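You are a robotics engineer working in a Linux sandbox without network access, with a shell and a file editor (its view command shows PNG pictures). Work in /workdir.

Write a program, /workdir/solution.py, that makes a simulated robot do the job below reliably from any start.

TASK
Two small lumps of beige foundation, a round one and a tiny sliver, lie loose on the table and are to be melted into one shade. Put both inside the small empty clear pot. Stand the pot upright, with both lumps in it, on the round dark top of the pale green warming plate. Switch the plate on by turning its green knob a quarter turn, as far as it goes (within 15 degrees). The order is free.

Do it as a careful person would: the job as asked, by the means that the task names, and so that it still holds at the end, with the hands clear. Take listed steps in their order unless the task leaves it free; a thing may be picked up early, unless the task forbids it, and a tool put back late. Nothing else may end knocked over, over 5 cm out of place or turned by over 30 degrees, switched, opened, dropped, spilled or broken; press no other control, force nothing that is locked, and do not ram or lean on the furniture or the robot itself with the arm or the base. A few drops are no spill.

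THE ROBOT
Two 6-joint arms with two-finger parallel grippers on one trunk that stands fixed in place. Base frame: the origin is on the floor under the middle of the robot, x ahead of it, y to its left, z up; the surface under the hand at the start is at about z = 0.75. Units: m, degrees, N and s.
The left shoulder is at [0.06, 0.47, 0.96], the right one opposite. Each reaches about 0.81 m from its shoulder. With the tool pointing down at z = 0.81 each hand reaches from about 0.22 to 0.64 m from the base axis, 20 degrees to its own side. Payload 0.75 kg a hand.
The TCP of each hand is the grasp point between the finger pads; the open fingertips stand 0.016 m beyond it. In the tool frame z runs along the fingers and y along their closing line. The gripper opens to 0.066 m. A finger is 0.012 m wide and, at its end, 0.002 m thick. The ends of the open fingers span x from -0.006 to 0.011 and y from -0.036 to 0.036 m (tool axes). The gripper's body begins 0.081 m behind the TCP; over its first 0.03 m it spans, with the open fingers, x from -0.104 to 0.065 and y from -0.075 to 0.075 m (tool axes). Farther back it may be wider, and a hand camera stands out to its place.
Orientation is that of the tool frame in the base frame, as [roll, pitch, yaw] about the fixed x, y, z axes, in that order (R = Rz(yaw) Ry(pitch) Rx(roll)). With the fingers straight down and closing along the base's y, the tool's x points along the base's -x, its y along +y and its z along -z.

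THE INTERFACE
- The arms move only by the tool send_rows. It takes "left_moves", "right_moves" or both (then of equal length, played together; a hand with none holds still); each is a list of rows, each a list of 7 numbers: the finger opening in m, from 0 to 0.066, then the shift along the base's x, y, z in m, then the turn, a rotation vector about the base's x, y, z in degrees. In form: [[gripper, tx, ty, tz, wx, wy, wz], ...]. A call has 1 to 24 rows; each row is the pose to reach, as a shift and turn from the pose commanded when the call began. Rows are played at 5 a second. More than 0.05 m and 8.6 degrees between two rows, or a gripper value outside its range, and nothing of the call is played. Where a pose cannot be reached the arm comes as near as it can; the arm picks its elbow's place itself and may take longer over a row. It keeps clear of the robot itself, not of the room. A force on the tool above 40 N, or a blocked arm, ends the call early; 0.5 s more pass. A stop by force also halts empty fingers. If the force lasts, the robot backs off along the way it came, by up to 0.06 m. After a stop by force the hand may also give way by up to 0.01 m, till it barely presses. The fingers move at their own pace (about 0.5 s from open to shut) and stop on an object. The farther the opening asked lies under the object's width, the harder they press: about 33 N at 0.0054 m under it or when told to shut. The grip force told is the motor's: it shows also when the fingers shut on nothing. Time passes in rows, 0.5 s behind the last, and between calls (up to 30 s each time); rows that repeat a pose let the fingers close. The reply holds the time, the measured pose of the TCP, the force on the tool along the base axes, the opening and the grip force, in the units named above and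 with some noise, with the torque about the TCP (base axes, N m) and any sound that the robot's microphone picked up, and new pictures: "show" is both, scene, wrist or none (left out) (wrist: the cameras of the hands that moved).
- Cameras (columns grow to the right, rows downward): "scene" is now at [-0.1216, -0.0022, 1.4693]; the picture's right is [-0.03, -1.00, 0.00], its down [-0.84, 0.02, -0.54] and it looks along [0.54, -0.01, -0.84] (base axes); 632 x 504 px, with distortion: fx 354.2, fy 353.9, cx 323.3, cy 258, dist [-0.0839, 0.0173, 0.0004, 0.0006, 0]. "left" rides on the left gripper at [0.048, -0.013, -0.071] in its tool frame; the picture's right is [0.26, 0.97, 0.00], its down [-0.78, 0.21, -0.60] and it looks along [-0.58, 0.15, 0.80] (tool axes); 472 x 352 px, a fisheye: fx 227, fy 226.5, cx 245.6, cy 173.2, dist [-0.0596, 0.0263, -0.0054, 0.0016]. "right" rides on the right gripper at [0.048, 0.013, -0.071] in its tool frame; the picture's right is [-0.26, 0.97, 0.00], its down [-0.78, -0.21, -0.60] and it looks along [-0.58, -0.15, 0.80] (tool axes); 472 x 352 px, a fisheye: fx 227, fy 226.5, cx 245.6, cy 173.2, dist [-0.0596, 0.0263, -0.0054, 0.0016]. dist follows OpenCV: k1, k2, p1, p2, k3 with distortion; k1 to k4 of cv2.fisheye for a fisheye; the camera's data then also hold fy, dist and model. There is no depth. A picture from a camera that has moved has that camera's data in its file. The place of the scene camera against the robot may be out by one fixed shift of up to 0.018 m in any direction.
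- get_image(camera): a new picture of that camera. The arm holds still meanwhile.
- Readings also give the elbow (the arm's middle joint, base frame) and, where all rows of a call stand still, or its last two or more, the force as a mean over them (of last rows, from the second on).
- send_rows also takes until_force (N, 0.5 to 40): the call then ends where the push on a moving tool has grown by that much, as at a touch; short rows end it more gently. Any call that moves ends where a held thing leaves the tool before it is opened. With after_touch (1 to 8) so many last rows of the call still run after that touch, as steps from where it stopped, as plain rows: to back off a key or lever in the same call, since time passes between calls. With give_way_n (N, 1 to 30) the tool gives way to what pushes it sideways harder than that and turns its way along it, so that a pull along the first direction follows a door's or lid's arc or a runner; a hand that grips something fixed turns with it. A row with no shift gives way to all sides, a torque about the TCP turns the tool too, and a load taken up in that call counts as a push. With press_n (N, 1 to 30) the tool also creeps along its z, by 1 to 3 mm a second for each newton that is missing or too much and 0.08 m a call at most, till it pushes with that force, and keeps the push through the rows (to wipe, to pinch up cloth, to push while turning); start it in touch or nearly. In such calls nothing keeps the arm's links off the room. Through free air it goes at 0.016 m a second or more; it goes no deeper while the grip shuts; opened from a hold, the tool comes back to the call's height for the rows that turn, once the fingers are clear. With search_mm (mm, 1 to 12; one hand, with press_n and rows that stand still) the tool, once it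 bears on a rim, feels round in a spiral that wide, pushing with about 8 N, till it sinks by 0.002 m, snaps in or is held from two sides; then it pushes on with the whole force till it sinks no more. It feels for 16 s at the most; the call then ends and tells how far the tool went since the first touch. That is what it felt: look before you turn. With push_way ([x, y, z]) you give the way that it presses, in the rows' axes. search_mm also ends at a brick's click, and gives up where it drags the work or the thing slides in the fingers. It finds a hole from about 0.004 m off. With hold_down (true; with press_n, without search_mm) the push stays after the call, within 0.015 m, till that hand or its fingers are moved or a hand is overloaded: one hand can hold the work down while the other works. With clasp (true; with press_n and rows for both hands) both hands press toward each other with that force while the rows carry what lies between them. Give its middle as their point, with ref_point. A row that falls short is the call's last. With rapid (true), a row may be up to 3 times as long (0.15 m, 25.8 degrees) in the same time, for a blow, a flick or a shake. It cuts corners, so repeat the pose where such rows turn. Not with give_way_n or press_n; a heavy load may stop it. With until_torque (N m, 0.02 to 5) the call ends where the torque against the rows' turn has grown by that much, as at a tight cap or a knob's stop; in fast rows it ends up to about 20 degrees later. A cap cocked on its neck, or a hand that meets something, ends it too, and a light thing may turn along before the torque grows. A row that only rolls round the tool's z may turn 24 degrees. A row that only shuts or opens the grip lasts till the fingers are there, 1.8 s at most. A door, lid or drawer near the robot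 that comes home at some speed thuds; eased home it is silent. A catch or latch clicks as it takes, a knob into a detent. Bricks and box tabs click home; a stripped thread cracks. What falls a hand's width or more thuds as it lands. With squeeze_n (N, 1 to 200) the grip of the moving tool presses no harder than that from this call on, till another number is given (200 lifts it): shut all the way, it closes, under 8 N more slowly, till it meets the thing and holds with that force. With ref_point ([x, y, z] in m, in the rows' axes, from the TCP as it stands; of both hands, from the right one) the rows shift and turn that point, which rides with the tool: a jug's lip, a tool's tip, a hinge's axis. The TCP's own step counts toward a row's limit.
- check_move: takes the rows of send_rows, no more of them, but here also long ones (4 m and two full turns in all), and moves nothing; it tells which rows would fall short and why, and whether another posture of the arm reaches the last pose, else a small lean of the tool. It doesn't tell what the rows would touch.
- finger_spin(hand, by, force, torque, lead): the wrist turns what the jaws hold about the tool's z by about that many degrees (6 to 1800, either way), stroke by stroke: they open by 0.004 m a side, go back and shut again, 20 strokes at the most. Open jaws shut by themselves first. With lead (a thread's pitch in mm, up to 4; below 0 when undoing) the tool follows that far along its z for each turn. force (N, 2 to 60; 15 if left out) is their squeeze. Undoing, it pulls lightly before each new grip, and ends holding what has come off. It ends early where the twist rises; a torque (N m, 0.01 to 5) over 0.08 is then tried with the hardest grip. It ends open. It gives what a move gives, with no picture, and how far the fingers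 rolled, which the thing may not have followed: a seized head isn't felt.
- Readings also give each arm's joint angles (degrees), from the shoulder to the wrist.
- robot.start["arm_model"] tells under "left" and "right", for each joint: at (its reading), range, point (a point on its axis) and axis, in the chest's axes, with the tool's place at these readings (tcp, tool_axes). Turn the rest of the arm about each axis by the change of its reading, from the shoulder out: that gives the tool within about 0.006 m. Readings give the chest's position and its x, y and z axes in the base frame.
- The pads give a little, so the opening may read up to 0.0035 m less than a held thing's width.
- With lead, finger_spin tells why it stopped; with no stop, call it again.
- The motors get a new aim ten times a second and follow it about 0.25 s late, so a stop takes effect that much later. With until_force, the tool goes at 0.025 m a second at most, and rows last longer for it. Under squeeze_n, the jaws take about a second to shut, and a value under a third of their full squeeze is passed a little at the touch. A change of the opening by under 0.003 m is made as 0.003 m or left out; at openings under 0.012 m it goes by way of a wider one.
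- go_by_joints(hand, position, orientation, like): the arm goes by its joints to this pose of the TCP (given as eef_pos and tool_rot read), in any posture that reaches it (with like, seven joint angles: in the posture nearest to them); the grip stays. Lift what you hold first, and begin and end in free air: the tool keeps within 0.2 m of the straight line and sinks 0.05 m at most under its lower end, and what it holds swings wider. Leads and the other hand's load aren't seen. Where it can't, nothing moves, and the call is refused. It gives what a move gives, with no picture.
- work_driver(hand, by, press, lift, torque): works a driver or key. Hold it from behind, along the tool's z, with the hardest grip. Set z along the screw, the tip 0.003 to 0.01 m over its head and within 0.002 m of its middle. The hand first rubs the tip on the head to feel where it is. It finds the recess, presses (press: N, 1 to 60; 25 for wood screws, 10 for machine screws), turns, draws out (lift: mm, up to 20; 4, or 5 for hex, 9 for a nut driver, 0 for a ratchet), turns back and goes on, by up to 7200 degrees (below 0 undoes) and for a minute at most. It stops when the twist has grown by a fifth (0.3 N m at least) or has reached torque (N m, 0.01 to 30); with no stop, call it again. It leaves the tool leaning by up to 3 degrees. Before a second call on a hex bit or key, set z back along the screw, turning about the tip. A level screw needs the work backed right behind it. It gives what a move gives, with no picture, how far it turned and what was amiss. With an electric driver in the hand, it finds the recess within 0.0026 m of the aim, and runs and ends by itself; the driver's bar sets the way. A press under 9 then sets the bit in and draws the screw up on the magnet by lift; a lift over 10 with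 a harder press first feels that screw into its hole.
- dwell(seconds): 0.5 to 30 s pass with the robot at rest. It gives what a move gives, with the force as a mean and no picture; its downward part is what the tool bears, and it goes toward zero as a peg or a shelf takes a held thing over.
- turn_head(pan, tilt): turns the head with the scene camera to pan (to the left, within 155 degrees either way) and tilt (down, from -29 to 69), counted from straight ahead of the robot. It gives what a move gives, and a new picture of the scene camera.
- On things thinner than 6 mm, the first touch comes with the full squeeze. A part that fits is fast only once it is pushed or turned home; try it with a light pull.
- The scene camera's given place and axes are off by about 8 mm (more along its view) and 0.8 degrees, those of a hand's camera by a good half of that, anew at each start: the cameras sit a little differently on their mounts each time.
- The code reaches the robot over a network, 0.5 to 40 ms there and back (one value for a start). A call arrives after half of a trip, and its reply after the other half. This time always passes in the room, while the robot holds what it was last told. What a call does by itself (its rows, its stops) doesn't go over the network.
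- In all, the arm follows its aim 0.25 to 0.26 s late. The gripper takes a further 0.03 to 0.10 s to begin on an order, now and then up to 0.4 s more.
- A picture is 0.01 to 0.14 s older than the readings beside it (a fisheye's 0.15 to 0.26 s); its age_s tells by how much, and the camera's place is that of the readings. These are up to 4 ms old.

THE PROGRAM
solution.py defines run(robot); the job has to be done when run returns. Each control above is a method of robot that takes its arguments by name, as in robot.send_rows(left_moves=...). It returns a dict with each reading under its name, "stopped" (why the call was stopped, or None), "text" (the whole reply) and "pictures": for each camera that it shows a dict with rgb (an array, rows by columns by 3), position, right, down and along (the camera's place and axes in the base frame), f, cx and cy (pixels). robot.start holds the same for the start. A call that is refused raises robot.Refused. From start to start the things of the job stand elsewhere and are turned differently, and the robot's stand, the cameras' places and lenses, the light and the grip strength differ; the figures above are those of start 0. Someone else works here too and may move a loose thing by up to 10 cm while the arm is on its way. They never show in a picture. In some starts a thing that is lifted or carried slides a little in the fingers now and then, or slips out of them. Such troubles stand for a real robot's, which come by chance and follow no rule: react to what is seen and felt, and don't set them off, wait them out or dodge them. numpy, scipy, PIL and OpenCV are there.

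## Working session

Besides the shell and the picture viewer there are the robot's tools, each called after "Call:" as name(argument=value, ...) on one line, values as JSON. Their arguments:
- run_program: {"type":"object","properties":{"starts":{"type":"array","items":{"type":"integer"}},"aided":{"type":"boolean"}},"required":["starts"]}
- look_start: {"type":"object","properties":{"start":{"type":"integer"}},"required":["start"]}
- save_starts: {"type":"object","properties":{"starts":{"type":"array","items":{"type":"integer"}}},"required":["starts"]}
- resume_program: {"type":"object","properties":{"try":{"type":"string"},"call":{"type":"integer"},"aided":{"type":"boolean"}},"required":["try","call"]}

Start 0 reads:
clock: 0.0
left_eef_pos: [0.4269, 0.4053, 1.0665]
left_tool_rot: [179.9, -0.7, 179.9]
left_contact_force: [-0.2, 0.2, -0.2]
left_moment: [-0.02, 0.02, -0.01]
left_finger_gap: 0.0659
left_grasp_force: 0.0
left_joint angles: [10.0, 3.0, 0.0, 85.1, 0.0, 92.6, 9.9]
left_elbow: [0.134, 0.457, 1.256]
right_eef_pos: [0.2889, -0.0258, 1.0403]
right_tool_rot: [-179.3, -0.4, -179.8]
right_contact_force: [0.6, -0.3, -0.5]
right_moment: [-0.02, 0.02, 0.03]
right_finger_gap: 0.0659
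right_grasp_force: 0.1
right_joint angles: [62.7, 31.6, 0.0, 47.8, 0.0, 101.5, 62.5]
right_elbow: [0.155, -0.2849, 1.1841]
chest position: [-0.0, 0.0001, 0.9599]
chest axes: [[1.0, 0.0, 0.0], [0.0, 1.0, 0.0], [0.0, 0.0, 1.0]]
head pan, tilt: [-1.5, 57.0]
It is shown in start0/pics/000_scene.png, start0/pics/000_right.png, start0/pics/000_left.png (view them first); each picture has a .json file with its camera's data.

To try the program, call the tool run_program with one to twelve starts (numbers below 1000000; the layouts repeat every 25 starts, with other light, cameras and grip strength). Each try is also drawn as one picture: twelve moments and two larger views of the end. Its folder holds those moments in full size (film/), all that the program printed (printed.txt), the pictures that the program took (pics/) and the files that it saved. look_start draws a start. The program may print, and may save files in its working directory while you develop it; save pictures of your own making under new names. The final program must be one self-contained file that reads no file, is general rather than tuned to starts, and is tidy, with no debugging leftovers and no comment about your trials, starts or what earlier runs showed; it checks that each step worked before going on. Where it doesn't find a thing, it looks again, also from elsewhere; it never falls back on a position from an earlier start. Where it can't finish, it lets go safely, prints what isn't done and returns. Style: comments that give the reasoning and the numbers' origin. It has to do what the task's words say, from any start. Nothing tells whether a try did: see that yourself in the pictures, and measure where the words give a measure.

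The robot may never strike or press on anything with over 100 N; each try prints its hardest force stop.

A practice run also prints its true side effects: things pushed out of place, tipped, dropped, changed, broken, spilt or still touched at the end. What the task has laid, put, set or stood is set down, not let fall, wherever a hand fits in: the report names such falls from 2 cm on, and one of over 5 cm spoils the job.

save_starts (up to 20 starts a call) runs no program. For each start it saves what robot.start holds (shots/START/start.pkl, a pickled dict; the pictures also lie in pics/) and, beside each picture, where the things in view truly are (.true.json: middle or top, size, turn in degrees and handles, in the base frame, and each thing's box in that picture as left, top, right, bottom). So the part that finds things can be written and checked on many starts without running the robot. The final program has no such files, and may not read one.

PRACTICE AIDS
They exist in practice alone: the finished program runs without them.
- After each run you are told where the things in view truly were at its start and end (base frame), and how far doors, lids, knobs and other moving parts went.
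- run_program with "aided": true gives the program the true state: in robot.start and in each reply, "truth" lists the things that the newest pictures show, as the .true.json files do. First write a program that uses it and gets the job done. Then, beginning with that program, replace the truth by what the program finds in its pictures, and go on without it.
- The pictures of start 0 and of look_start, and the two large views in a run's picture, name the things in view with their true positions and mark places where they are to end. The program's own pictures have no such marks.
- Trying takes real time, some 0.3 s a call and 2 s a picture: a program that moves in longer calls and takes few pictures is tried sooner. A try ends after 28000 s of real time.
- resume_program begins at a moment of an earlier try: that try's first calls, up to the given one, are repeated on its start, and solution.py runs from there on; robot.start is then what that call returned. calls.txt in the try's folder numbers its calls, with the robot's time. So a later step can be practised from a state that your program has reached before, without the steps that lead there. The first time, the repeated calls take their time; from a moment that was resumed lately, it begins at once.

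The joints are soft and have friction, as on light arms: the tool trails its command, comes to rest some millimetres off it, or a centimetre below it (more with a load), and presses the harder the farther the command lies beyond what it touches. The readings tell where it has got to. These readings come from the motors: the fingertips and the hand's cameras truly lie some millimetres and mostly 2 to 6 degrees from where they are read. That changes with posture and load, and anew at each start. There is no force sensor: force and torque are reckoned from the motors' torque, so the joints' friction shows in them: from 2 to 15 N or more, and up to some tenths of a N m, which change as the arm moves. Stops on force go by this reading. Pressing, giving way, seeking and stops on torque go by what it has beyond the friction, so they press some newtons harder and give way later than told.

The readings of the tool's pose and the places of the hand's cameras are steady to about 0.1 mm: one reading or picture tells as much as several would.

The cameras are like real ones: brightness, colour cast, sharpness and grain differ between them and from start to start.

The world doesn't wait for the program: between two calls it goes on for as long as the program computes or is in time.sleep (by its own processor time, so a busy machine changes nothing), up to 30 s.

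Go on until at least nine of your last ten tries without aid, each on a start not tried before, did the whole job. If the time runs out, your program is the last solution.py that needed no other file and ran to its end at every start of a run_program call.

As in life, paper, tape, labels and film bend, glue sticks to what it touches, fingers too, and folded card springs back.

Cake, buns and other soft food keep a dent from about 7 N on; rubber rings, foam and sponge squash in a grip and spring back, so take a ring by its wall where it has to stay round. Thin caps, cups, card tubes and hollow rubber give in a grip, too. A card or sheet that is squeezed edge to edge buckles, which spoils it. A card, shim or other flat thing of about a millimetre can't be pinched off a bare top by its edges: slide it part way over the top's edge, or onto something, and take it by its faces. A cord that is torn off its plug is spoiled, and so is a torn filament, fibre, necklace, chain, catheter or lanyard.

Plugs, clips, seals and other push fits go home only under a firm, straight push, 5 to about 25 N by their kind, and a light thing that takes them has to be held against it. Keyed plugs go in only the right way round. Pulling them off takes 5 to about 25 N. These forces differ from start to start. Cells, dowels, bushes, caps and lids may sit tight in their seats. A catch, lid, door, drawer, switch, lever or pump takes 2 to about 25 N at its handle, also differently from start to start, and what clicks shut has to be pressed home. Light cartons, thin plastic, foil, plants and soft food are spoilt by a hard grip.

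```bash
cd /workdir; ls -laR . | head -50; for f in start0/pics/*.json; do echo $f; cat $f; echo; done; nproc; free -g; python3 -c "import cv2, numpy, scipy; print(cv2.__version__, numpy.__version__, scipy.__version__)"
```

```text
.:
total 16
drwxr-xr-x  4 agent agent 4096 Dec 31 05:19 .
drwxr-xr-x 22 root  root  4096 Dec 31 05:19 ..
drwxr-xr-x  2 agent agent 4096 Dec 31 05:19 pics
drwxr-xr-x  3 agent agent 4096 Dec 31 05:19 start0

./pics:
total 8
drwxr-xr-x 2 agent agent 4096 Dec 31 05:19 .
drwxr-xr-x 4 agent agent 4096 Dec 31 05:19 ..

./start0:
total 12
drwxr-xr-x 3 agent agent 4096 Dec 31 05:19 .
drwxr-xr-x 4 agent agent 4096 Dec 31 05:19 ..
drwxr-xr-x 2 agent agent 4096 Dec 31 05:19 pics

./start0/pics:
total 980
drwxr-xr-x 2 agent agent   4096 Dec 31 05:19 .
drwxr-xr-x 3 agent agent   4096 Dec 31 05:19 ..
-rw-r--r-- 1 agent agent    272 Jan  1  1970 000_left.json
-rw-r--r-- 1 agent agent 255721 Jan  1  1970 000_left.png
-rw-r--r-- 1 agent agent    276 Jan  1  1970 000_right.json
-rw-r--r-- 1 agent agent 266144 Jan  1  1970 000_right.png
-rw-r--r-- 1 agent agent    279 Jan  1  1970 000_scene.json
-rw-r--r-- 1 agent agent 457995 Jan  1  1970 000_scene.png
start0/pics/000_left.json
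{"position": [0.3793, 0.3924, 1.1386], "right": [-0.2547, 0.967, 0.0052], "down": [0.783, 0.2031, 0.588], "along": [0.5675, 0.1539, -0.8089], "f": 227.0, "cx": 245.6, "cy": 173.2, "fy": 226.5, "dist": [-0.0596, 0.0263, -0.0054, 0.0016], "model": "fisheye", "age_s": 0.241}
start0/pics/000_right.json
{"position": [0.241, -0.0119, 1.1109], "right": [0.2533, 0.9673, -0.0132], "down": [0.7797, -0.1961, 0.5947], "along": [0.5727, -0.161, -0.8038], "f": 227.0, "cx": 245.6, "cy": 173.2, "fy": 226.5, "dist": [-0.0596, 0.0263, -0.0054, 0.0016], "model": "fisheye", "age_s": 0.185}
start0/pics/000_scene.json
{"position": [-0.1216, -0.0022, 1.4693], "right": [-0.0261, -0.9997, 0.0], "down": [-0.8386, 0.0219, -0.5443], "along": [0.5442, -0.0142, -0.8389], "f": 354.2, "cx": 323.3, "cy": 258.0, "fy": 353.9, "dist": [-0.0839, 0.0173, 0.0004, 0.0006, 0], "model": "radial", "age_s": 0.103}
2
               total        used        free      shared  buff/cache   available
Mem:               3           0           3           0           0           3
Swap:              0           0           0
4.12.0 2.3.5 1.16.1
```

View /workdir/start0/pics/000_scene.png

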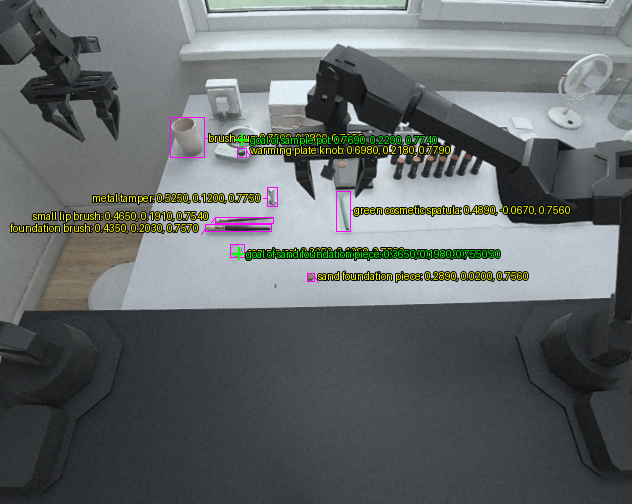

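View /workdir/start0/pics/000_right.png

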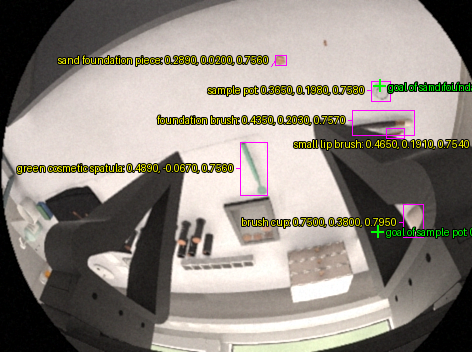

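View /workdir/start0/pics/000_left.png

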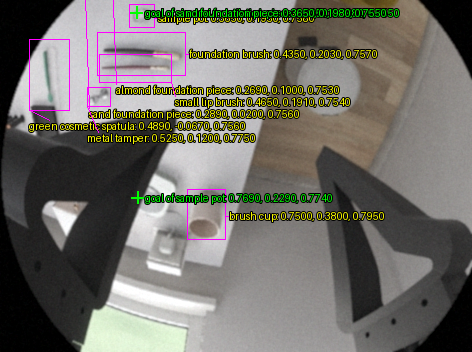

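Call:
save_starts(starts=[0,1,2,3,4,5,6,7,8,9,10,11,12,13,14,15,16,17,18,19])

```text
shots/0: start.pkl, pics/000_scene.true.json, pics/000_right.true.json, pics/000_left.true.json
shots/1: start.pkl, pics/000_scene.true.json, pics/000_right.true.json, pics/000_left.true.json
shots/2: start.pkl, pics/000_scene.true.json, pics/000_right.true.json, pics/000_left.true.json
shots/3: start.pkl, pics/000_scene.true.json, pics/000_right.true.json, pics/000_left.true.json
shots/4: start.pkl, pics/000_scene.true.json, pics/000_right.true.json, pics/000_left.true.json
shots/5: start.pkl, pics/000_scene.true.json, pics/000_right.true.json, pics/000_left.true.json
shots/6: start.pkl, pics/000_scene.true.json, pics/000_right.true.json, pics/000_left.true.json
shots/7: start.pkl, pics/000_scene.true.json, pics/000_right.true.json, pics/000_left.true.json
shots/8: start.pkl, pics/000_scene.true.json, pics/000_right.true.json, pics/000_left.true.json
shots/9: start.pkl, pics/000_scene.true.json, pics/000_right.true.json, pics/000_left.true.json
shots/10: start.pkl, pics/000_scene.true.json, pics/000_right.true.json, pics/000_left.true.json
shots/11: start.pkl, pics/000_scene.true.json, pics/000_right.true.json, pics/000_left.true.json
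shots/12: start.pkl, pics/000_scene.true.json, pics/000_right.true.json, pics/000_left.true.json
shots/13: start.pkl, pics/000_scene.true.json, pics/000_right.true.json, pics/000_left.true.json
shots/14: start.pkl, pics/000_scene.true.json, pics/000_right.true.json, pics/000_left.true.json
shots/15: start.pkl, pics/000_scene.true.json, pics/000_right.true.json, pics/000_left.true.json
shots/16: start.pkl, pics/000_scene.true.json, pics/000_right.true.json, pics/000_left.true.json
shots/17: start.pkl, pics/000_scene.true.json, pics/000_right.true.json, pics/000_left.true.json
shots/18: start.pkl, pics/000_scene.true.json, pics/000_right.true.json, pics/000_left.true.json
shots/19: start.pkl, pics/000_scene.true.json, pics/000_right.true.json, pics/000_left.true.json
```

Call:
save_starts(starts=[20,21,22,23,24])

```text
shots/20: start.pkl, pics/000_scene.true.json, pics/000_right.true.json, pics/000_left.true.json
shots/21: start.pkl, pics/000_scene.true.json, pics/000_right.true.json, pics/000_left.true.json
shots/22: start.pkl, pics/000_scene.true.json, pics/000_right.true.json, pics/000_left.true.json
shots/23: start.pkl, pics/000_scene.true.json, pics/000_right.true.json, pics/000_left.true.json
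shots/24: start.pkl, pics/000_scene.true.json, pics/000_right.true.json, pics/000_left.true.json
```

```bash
cd /workdir; ls shots/0 shots/0/pics; cat shots/0/pics/000_scene.true.json; echo; cat shots/0/pics/000_left.true.json; python3 -c "
import pickle
s=pickle.load(open('shots/0/start.pkl','rb'))
for k,v in s.items():
    if k=='pictures':
        for c,p in v.items(): print(c,{a:(b if a!='rgb' else b.shape) for a,b in p.items()})
    else: print(k,':',v)
"
```

```text
shots/0:
pics
start.pkl

shots/0/pics:
000_left.json
000_left.png
000_left.true.json
000_right.json
000_right.png
000_right.true.json
000_scene.json
000_scene.png
000_scene.true.json
{"time_s": 0.0, "things": [{"name": "almond foundation piece", "centre": [0.269, 0.1, 0.753], "corners": [[0.274, 0.101, 0.751], [0.265, 0.101, 0.753], [0.265, 0.101, 0.753], [0.274, 0.101, 0.751]], "top_z": 0.756}, {"name": "sample pot", "centre": [0.365, 0.198, 0.758], "size": [0.031, 0.031, 0.017], "yaw": -40.0, "tilt": 0, "foot_top_z": [0.75, 0.767], "box": [230, 244, 244, 257]}, {"name": "sand foundation piece", "centre": [0.289, 0.02, 0.756], "corners": [[0.295, 0.025, 0.753], [0.287, 0.027, 0.756], [0.282, 0.018, 0.756], [0.291, 0.013, 0.756]], "top_z": 0.762, "box": [307, 273, 314, 281]}, {"name": "warming plate", "top": [0.769, 0.229, 0.774], "size": [0.06, 0.06], "yaw": -108.0}, {"name": "warming plate knob", "centre": [0.698, 0.218, 0.779], "handles": [[0.698, 0.218, 0.779]], "moves": "turns", "axis": [0.0, 0.0, -1.0], "pivot": [0.698, 0.218, 0.772], "now": 0.0, "shut_open": [0.0, 90.0], "box": [237, 148, 246, 157]}, {"name": "green cosmetic spatula", "centre": [0.489, -0.067, 0.756], "size": [0.132, 0.02, 0.009], "yaw": 6.0, "tilt": 0, "foot_top_z": [0.752, 0.761], "box": [336, 191, 350, 231]}, {"name": "foundation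 brush", "centre": [0.435, 0.203, 0.757], "size": [0.166, 0.014, 0.014], "yaw": 88.0, "tilt": 0, "foot_top_z": [0.749, 0.764], "box": [205, 224, 271, 231]}, {"name": "small lip brush", "centre": [0.465, 0.191, 0.754], "size": [0.151, 0.007, 0.007], "yaw": 93.0, "tilt": 0, "foot_top_z": [0.75, 0.757], "box": [215, 217, 273, 223]}, {"name": "metal tamper", "centre": [0.525, 0.12, 0.775], "size": [0.022, 0.022, 0.051], "yaw": -90.0, "tilt": 0, "foot_top_z": [0.75, 0.801], "box": [267, 187, 277, 206]}, {"name": "brush cup", "centre": [0.75, 0.38, 0.795], "size": [0.07, 0.07, 0.09], "yaw": -90.0, "tilt": 0, "foot_top_z": [0.75, 0.84], "box": [170, 117, 204, 157]}]}
{"time_s": 0.0, "things": [{"name": "almond foundation piece", "centre": [0.269, 0.1, 0.753], "corners": [[0.274, 0.101, 0.751], [0.265, 0.101, 0.753], [0.265, 0.101, 0.753], [0.274, 0.101, 0.751]], "top_z": 0.756, "box": [103, -31, 112, -22]}, {"name": "sample pot", "centre": [0.365, 0.198, 0.758], "size": [0.031, 0.031, 0.017], "yaw": -40.0, "tilt": 0, "foot_top_z": [0.75, 0.767], "box": [129, 4, 154, 27]}, {"name": "sand foundation piece", "centre": [0.289, 0.02, 0.756], "corners": [[0.295, 0.025, 0.753], [0.287, 0.027, 0.756], [0.282, 0.018, 0.756], [0.291, 0.013, 0.756]], "top_z": 0.762, "box": [67, -21, 85, -3]}, {"name": "warming plate", "top": [0.769, 0.229, 0.774], "size": [0.06, 0.06], "yaw": -108.0}, {"name": "warming plate knob", "centre": [0.698, 0.218, 0.779], "handles": [[0.698, 0.218, 0.779]], "moves": "turns", "axis": [0.0, 0.0, -1.0], "pivot": [0.698, 0.218, 0.772], "now": 0.0, "shut_open": [0.0, 90.0]}, {"name": "green cosmetic spatula", "centre": [0.489, -0.067, 0.756], "size": [0.132, 0.02, 0.009], "yaw": 6.0, "tilt": 0, "foot_top_z": [0.752, 0.761], "box": [29, 39, 69, 110]}, {"name": "foundation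 brush", "centre": [0.435, 0.203, 0.757], "size": [0.166, 0.014, 0.014], "yaw": 88.0, "tilt": 0, "foot_top_z": [0.749, 0.764], "box": [97, 32, 185, 75]}, {"name": "small lip brush", "centre": [0.465, 0.191, 0.754], "size": [0.151, 0.007, 0.007], "yaw": 93.0, "tilt": 0, "foot_top_z": [0.75, 0.757], "box": [99, 54, 171, 82]}, {"name": "metal tamper", "centre": [0.525, 0.12, 0.775], "size": [0.022, 0.022, 0.051], "yaw": -90.0, "tilt": 0, "foot_top_z": [0.75, 0.801], "box": [87, 87, 110, 106]}, {"name": "brush cup", "centre": [0.75, 0.38, 0.795], "size": [0.07, 0.07, 0.09], "yaw": -90.0, "tilt": 0, "foot_top_z": [0.75, 0.84], "box": [187, 189, 225, 239]}]}stopped : None
text : clock: 0.0
left_eef_pos: [0.4269, 0.4053, 1.0665]
left_tool_rot: [179.9, -0.7, 179.9]
left_contact_force: [-0.2, 0.2, -0.2]
left_moment: [-0.02, 0.02, -0.01]
left_finger_gap: 0.0659
left_grasp_force: 0.0
left_joint angles: [10.0, 3.0, 0.0, 85.1, 0.0, 92.6, 9.9]
left_elbow: [0.134, 0.457, 1.256]
right_eef_pos: [0.2889, -0.0258, 1.0403]
right_tool_rot: [-179.3, -0.4, -179.8]
right_contact_force: [0.6, -0.3, -0.5]
right_moment: [-0.02, 0.02, 0.03]
right_finger_gap: 0.0659
right_grasp_force: 0.1
right_joint angles: [62.7, 31.6, 0.0, 47.8, 0.0, 101.5, 62.5]
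right_elbow: [0.155, -0.2849, 1.1841]
chest position: [-0.0, 0.0001, 0.9599]
chest axes: [[1.0, 0.0, 0.0], [0.0, 1.0, 0.0], [0.0, 0.0, 1.0]]
head pan, tilt: [-1.5, 57.0]
clock : 0.0
left_eef_pos : [0.4269, 0.4053, 1.0665]
left_tool_rot : [179.9, -0.7, 179.9]
left_contact_force : [-0.2, 0.2, -0.2]
left_moment : [-0.02, 0.02, -0.01]
left_finger_gap : 0.0659
left_grasp_force : 0.0
left_joint angles : [10.0, 3.0, 0.0, 85.1, 0.0, 92.6, 9.9]
left_elbow : [0.134, 0.457, 1.256]
right_eef_pos : [0.2889, -0.0258, 1.0403]
right_tool_rot : [-179.3, -0.4, -179.8]
right_contact_force : [0.6, -0.3, -0.5]
right_moment : [-0.02, 0.02, 0.03]
right_finger_gap : 0.0659
right_grasp_force : 0.1
right_joint angles : [62.7, 31.6, 0.0, 47.8, 0.0, 101.5, 62.5]
right_elbow : [0.155, -0.2849, 1.1841]
chest position : [-0.0, 0.0001, 0.9599]
chest axes : [[1.0, 0.0, 0.0], [0.0, 1.0, 0.0], [0.0, 0.0, 1.0]]
head pan, tilt : [-1.5, 57.0]
scene {'position': array([-0.1216, -0.0022,  1.4693]), 'right': array([-0.0261, -0.9997,  0.    ]), 'down': array([-0.8386,  0.0219, -0.5443]), 'along': array([ 0.5442, -0.0142, -0.8389]), 'f': 354.2, 'cx': 323.3, 'cy': 258.0, 'fy': 353.9, 'dist': array([-0.0839,  0.0173,  0.0004,  0.0006,  0.    ]), 'model': 'radial', 'age_s': 0.103, 'rgb': (504, 632, 3)}
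right {'position': array([ 0.241 , -0.0119,  1.1109]), 'right': array([ 0.2533,  0.9673, -0.0132]), 'down': array([ 0.7797, -0.1961,  0.5947]), 'along': array([ 0.5727, -0.161 , -0.8038]), 'f': 227.0, 'cx': 245.6, 'cy': 173.2, 'fy': 226.5, 'dist': array([-0.0596,  0.0263, -0.0054,  0.0016]), 'model': 'fisheye', 'age_s': 0.185, 'rgb': (352, 472, 3)}
left {'position': array([0.3793, 0.3924, 1.1386]), 'right': array([-0.2547,  0.967 ,  0.0052]), 'down': array([0.783 , 0.2031, 0.588 ]), 'along': array([ 0.5675,  0.1539, -0.8089]), 'f': 227.0, 'cx': 245.6, 'cy': 173.2, 'fy': 226.5, 'dist': array([-0.0596,  0.0263, -0.0054,  0.0016]), 'model': 'fisheye', 'age_s': 0.241, 'rgb': (352, 472, 3)}
arm_model : {'left': {'at': [9.99, 3.03, 0.0, 85.09, 0.02, 92.62, 9.88], 'range': [[-175.0, 175.0], [-104.0, 70.0], [0.0, 0.0], [2.0, 178.0], [-175.0, 175.0], [-105.0, 126.0], [-175.0, 175.0]], 'point': [[0.06, 0.47, -0.0481], [0.06, 0.47, 0.0], [0.06, 0.47, 0.0], [0.1342, 0.4569, 0.2964], [0.331, 0.4223, 0.303], [0.4295, 0.4049, 0.3063], [0.4281, 0.4051, 0.2016]], 'axis': [[0.0, 0.0, -1.0], [0.1735, 0.9848, 0.0], [0.0, 0.0, 0.0], [0.1735, 0.9848, 0.0], [-0.9843, 0.1734, -0.0328], [0.1735, 0.9848, -0.0004], [0.0127, -0.0018, 0.9999]], 'slides': [False, False, False, False, False, False, False], 'tcp': [0.427, 0.4053, 0.1066], 'tool_axes': [[-0.9999, 0.0012, 0.0119], [0.0012, 1.0, 0.0018], [-0.0119, 0.0018, -0.9999]]}, 'right': {'at': [62.73, 31.56, 0.0, 47.79, 0.04, 101.46, 62.53], 'range': [[-175.0, 175.0], [-104.0, 70.0], [0.0, 0.0], [2.0, 178.0], [-175.0, 175.0], [-105.0, 126.0], [-175.0, 175.0]], 'point': [[0.06, -0.47, -0.048], [0.06, -0.47, 0.0], [0.06, -0.47, 0.0], [0.1552, -0.2853, 0.2245], [0.2452, -0.1106, 0.2614], [0.2903, -0.0233, 0.2799], [0.2895, -0.0245, 0.1752]], 'axis': [[0.0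, 0.0, 1.0], [-0.8889, 0.4582, 0.0], [0.0, 0.0, 0.0], [-0.8889, 0.4582, 0.0], [0.4503, 0.8735, 0.1849], [-0.8889, 0.4581, 0.0006], [-0.007, -0.0121, -0.9999]], 'slides': [False, False, False, False, False, False, False], 'tcp': [0.289, -0.0257, 0.0802], 'tool_axes': [[-1.0, -0.0028, 0.0062], [-0.0029, 0.9999, -0.0121], [-0.0062, -0.0121, -0.9999]]}}
```

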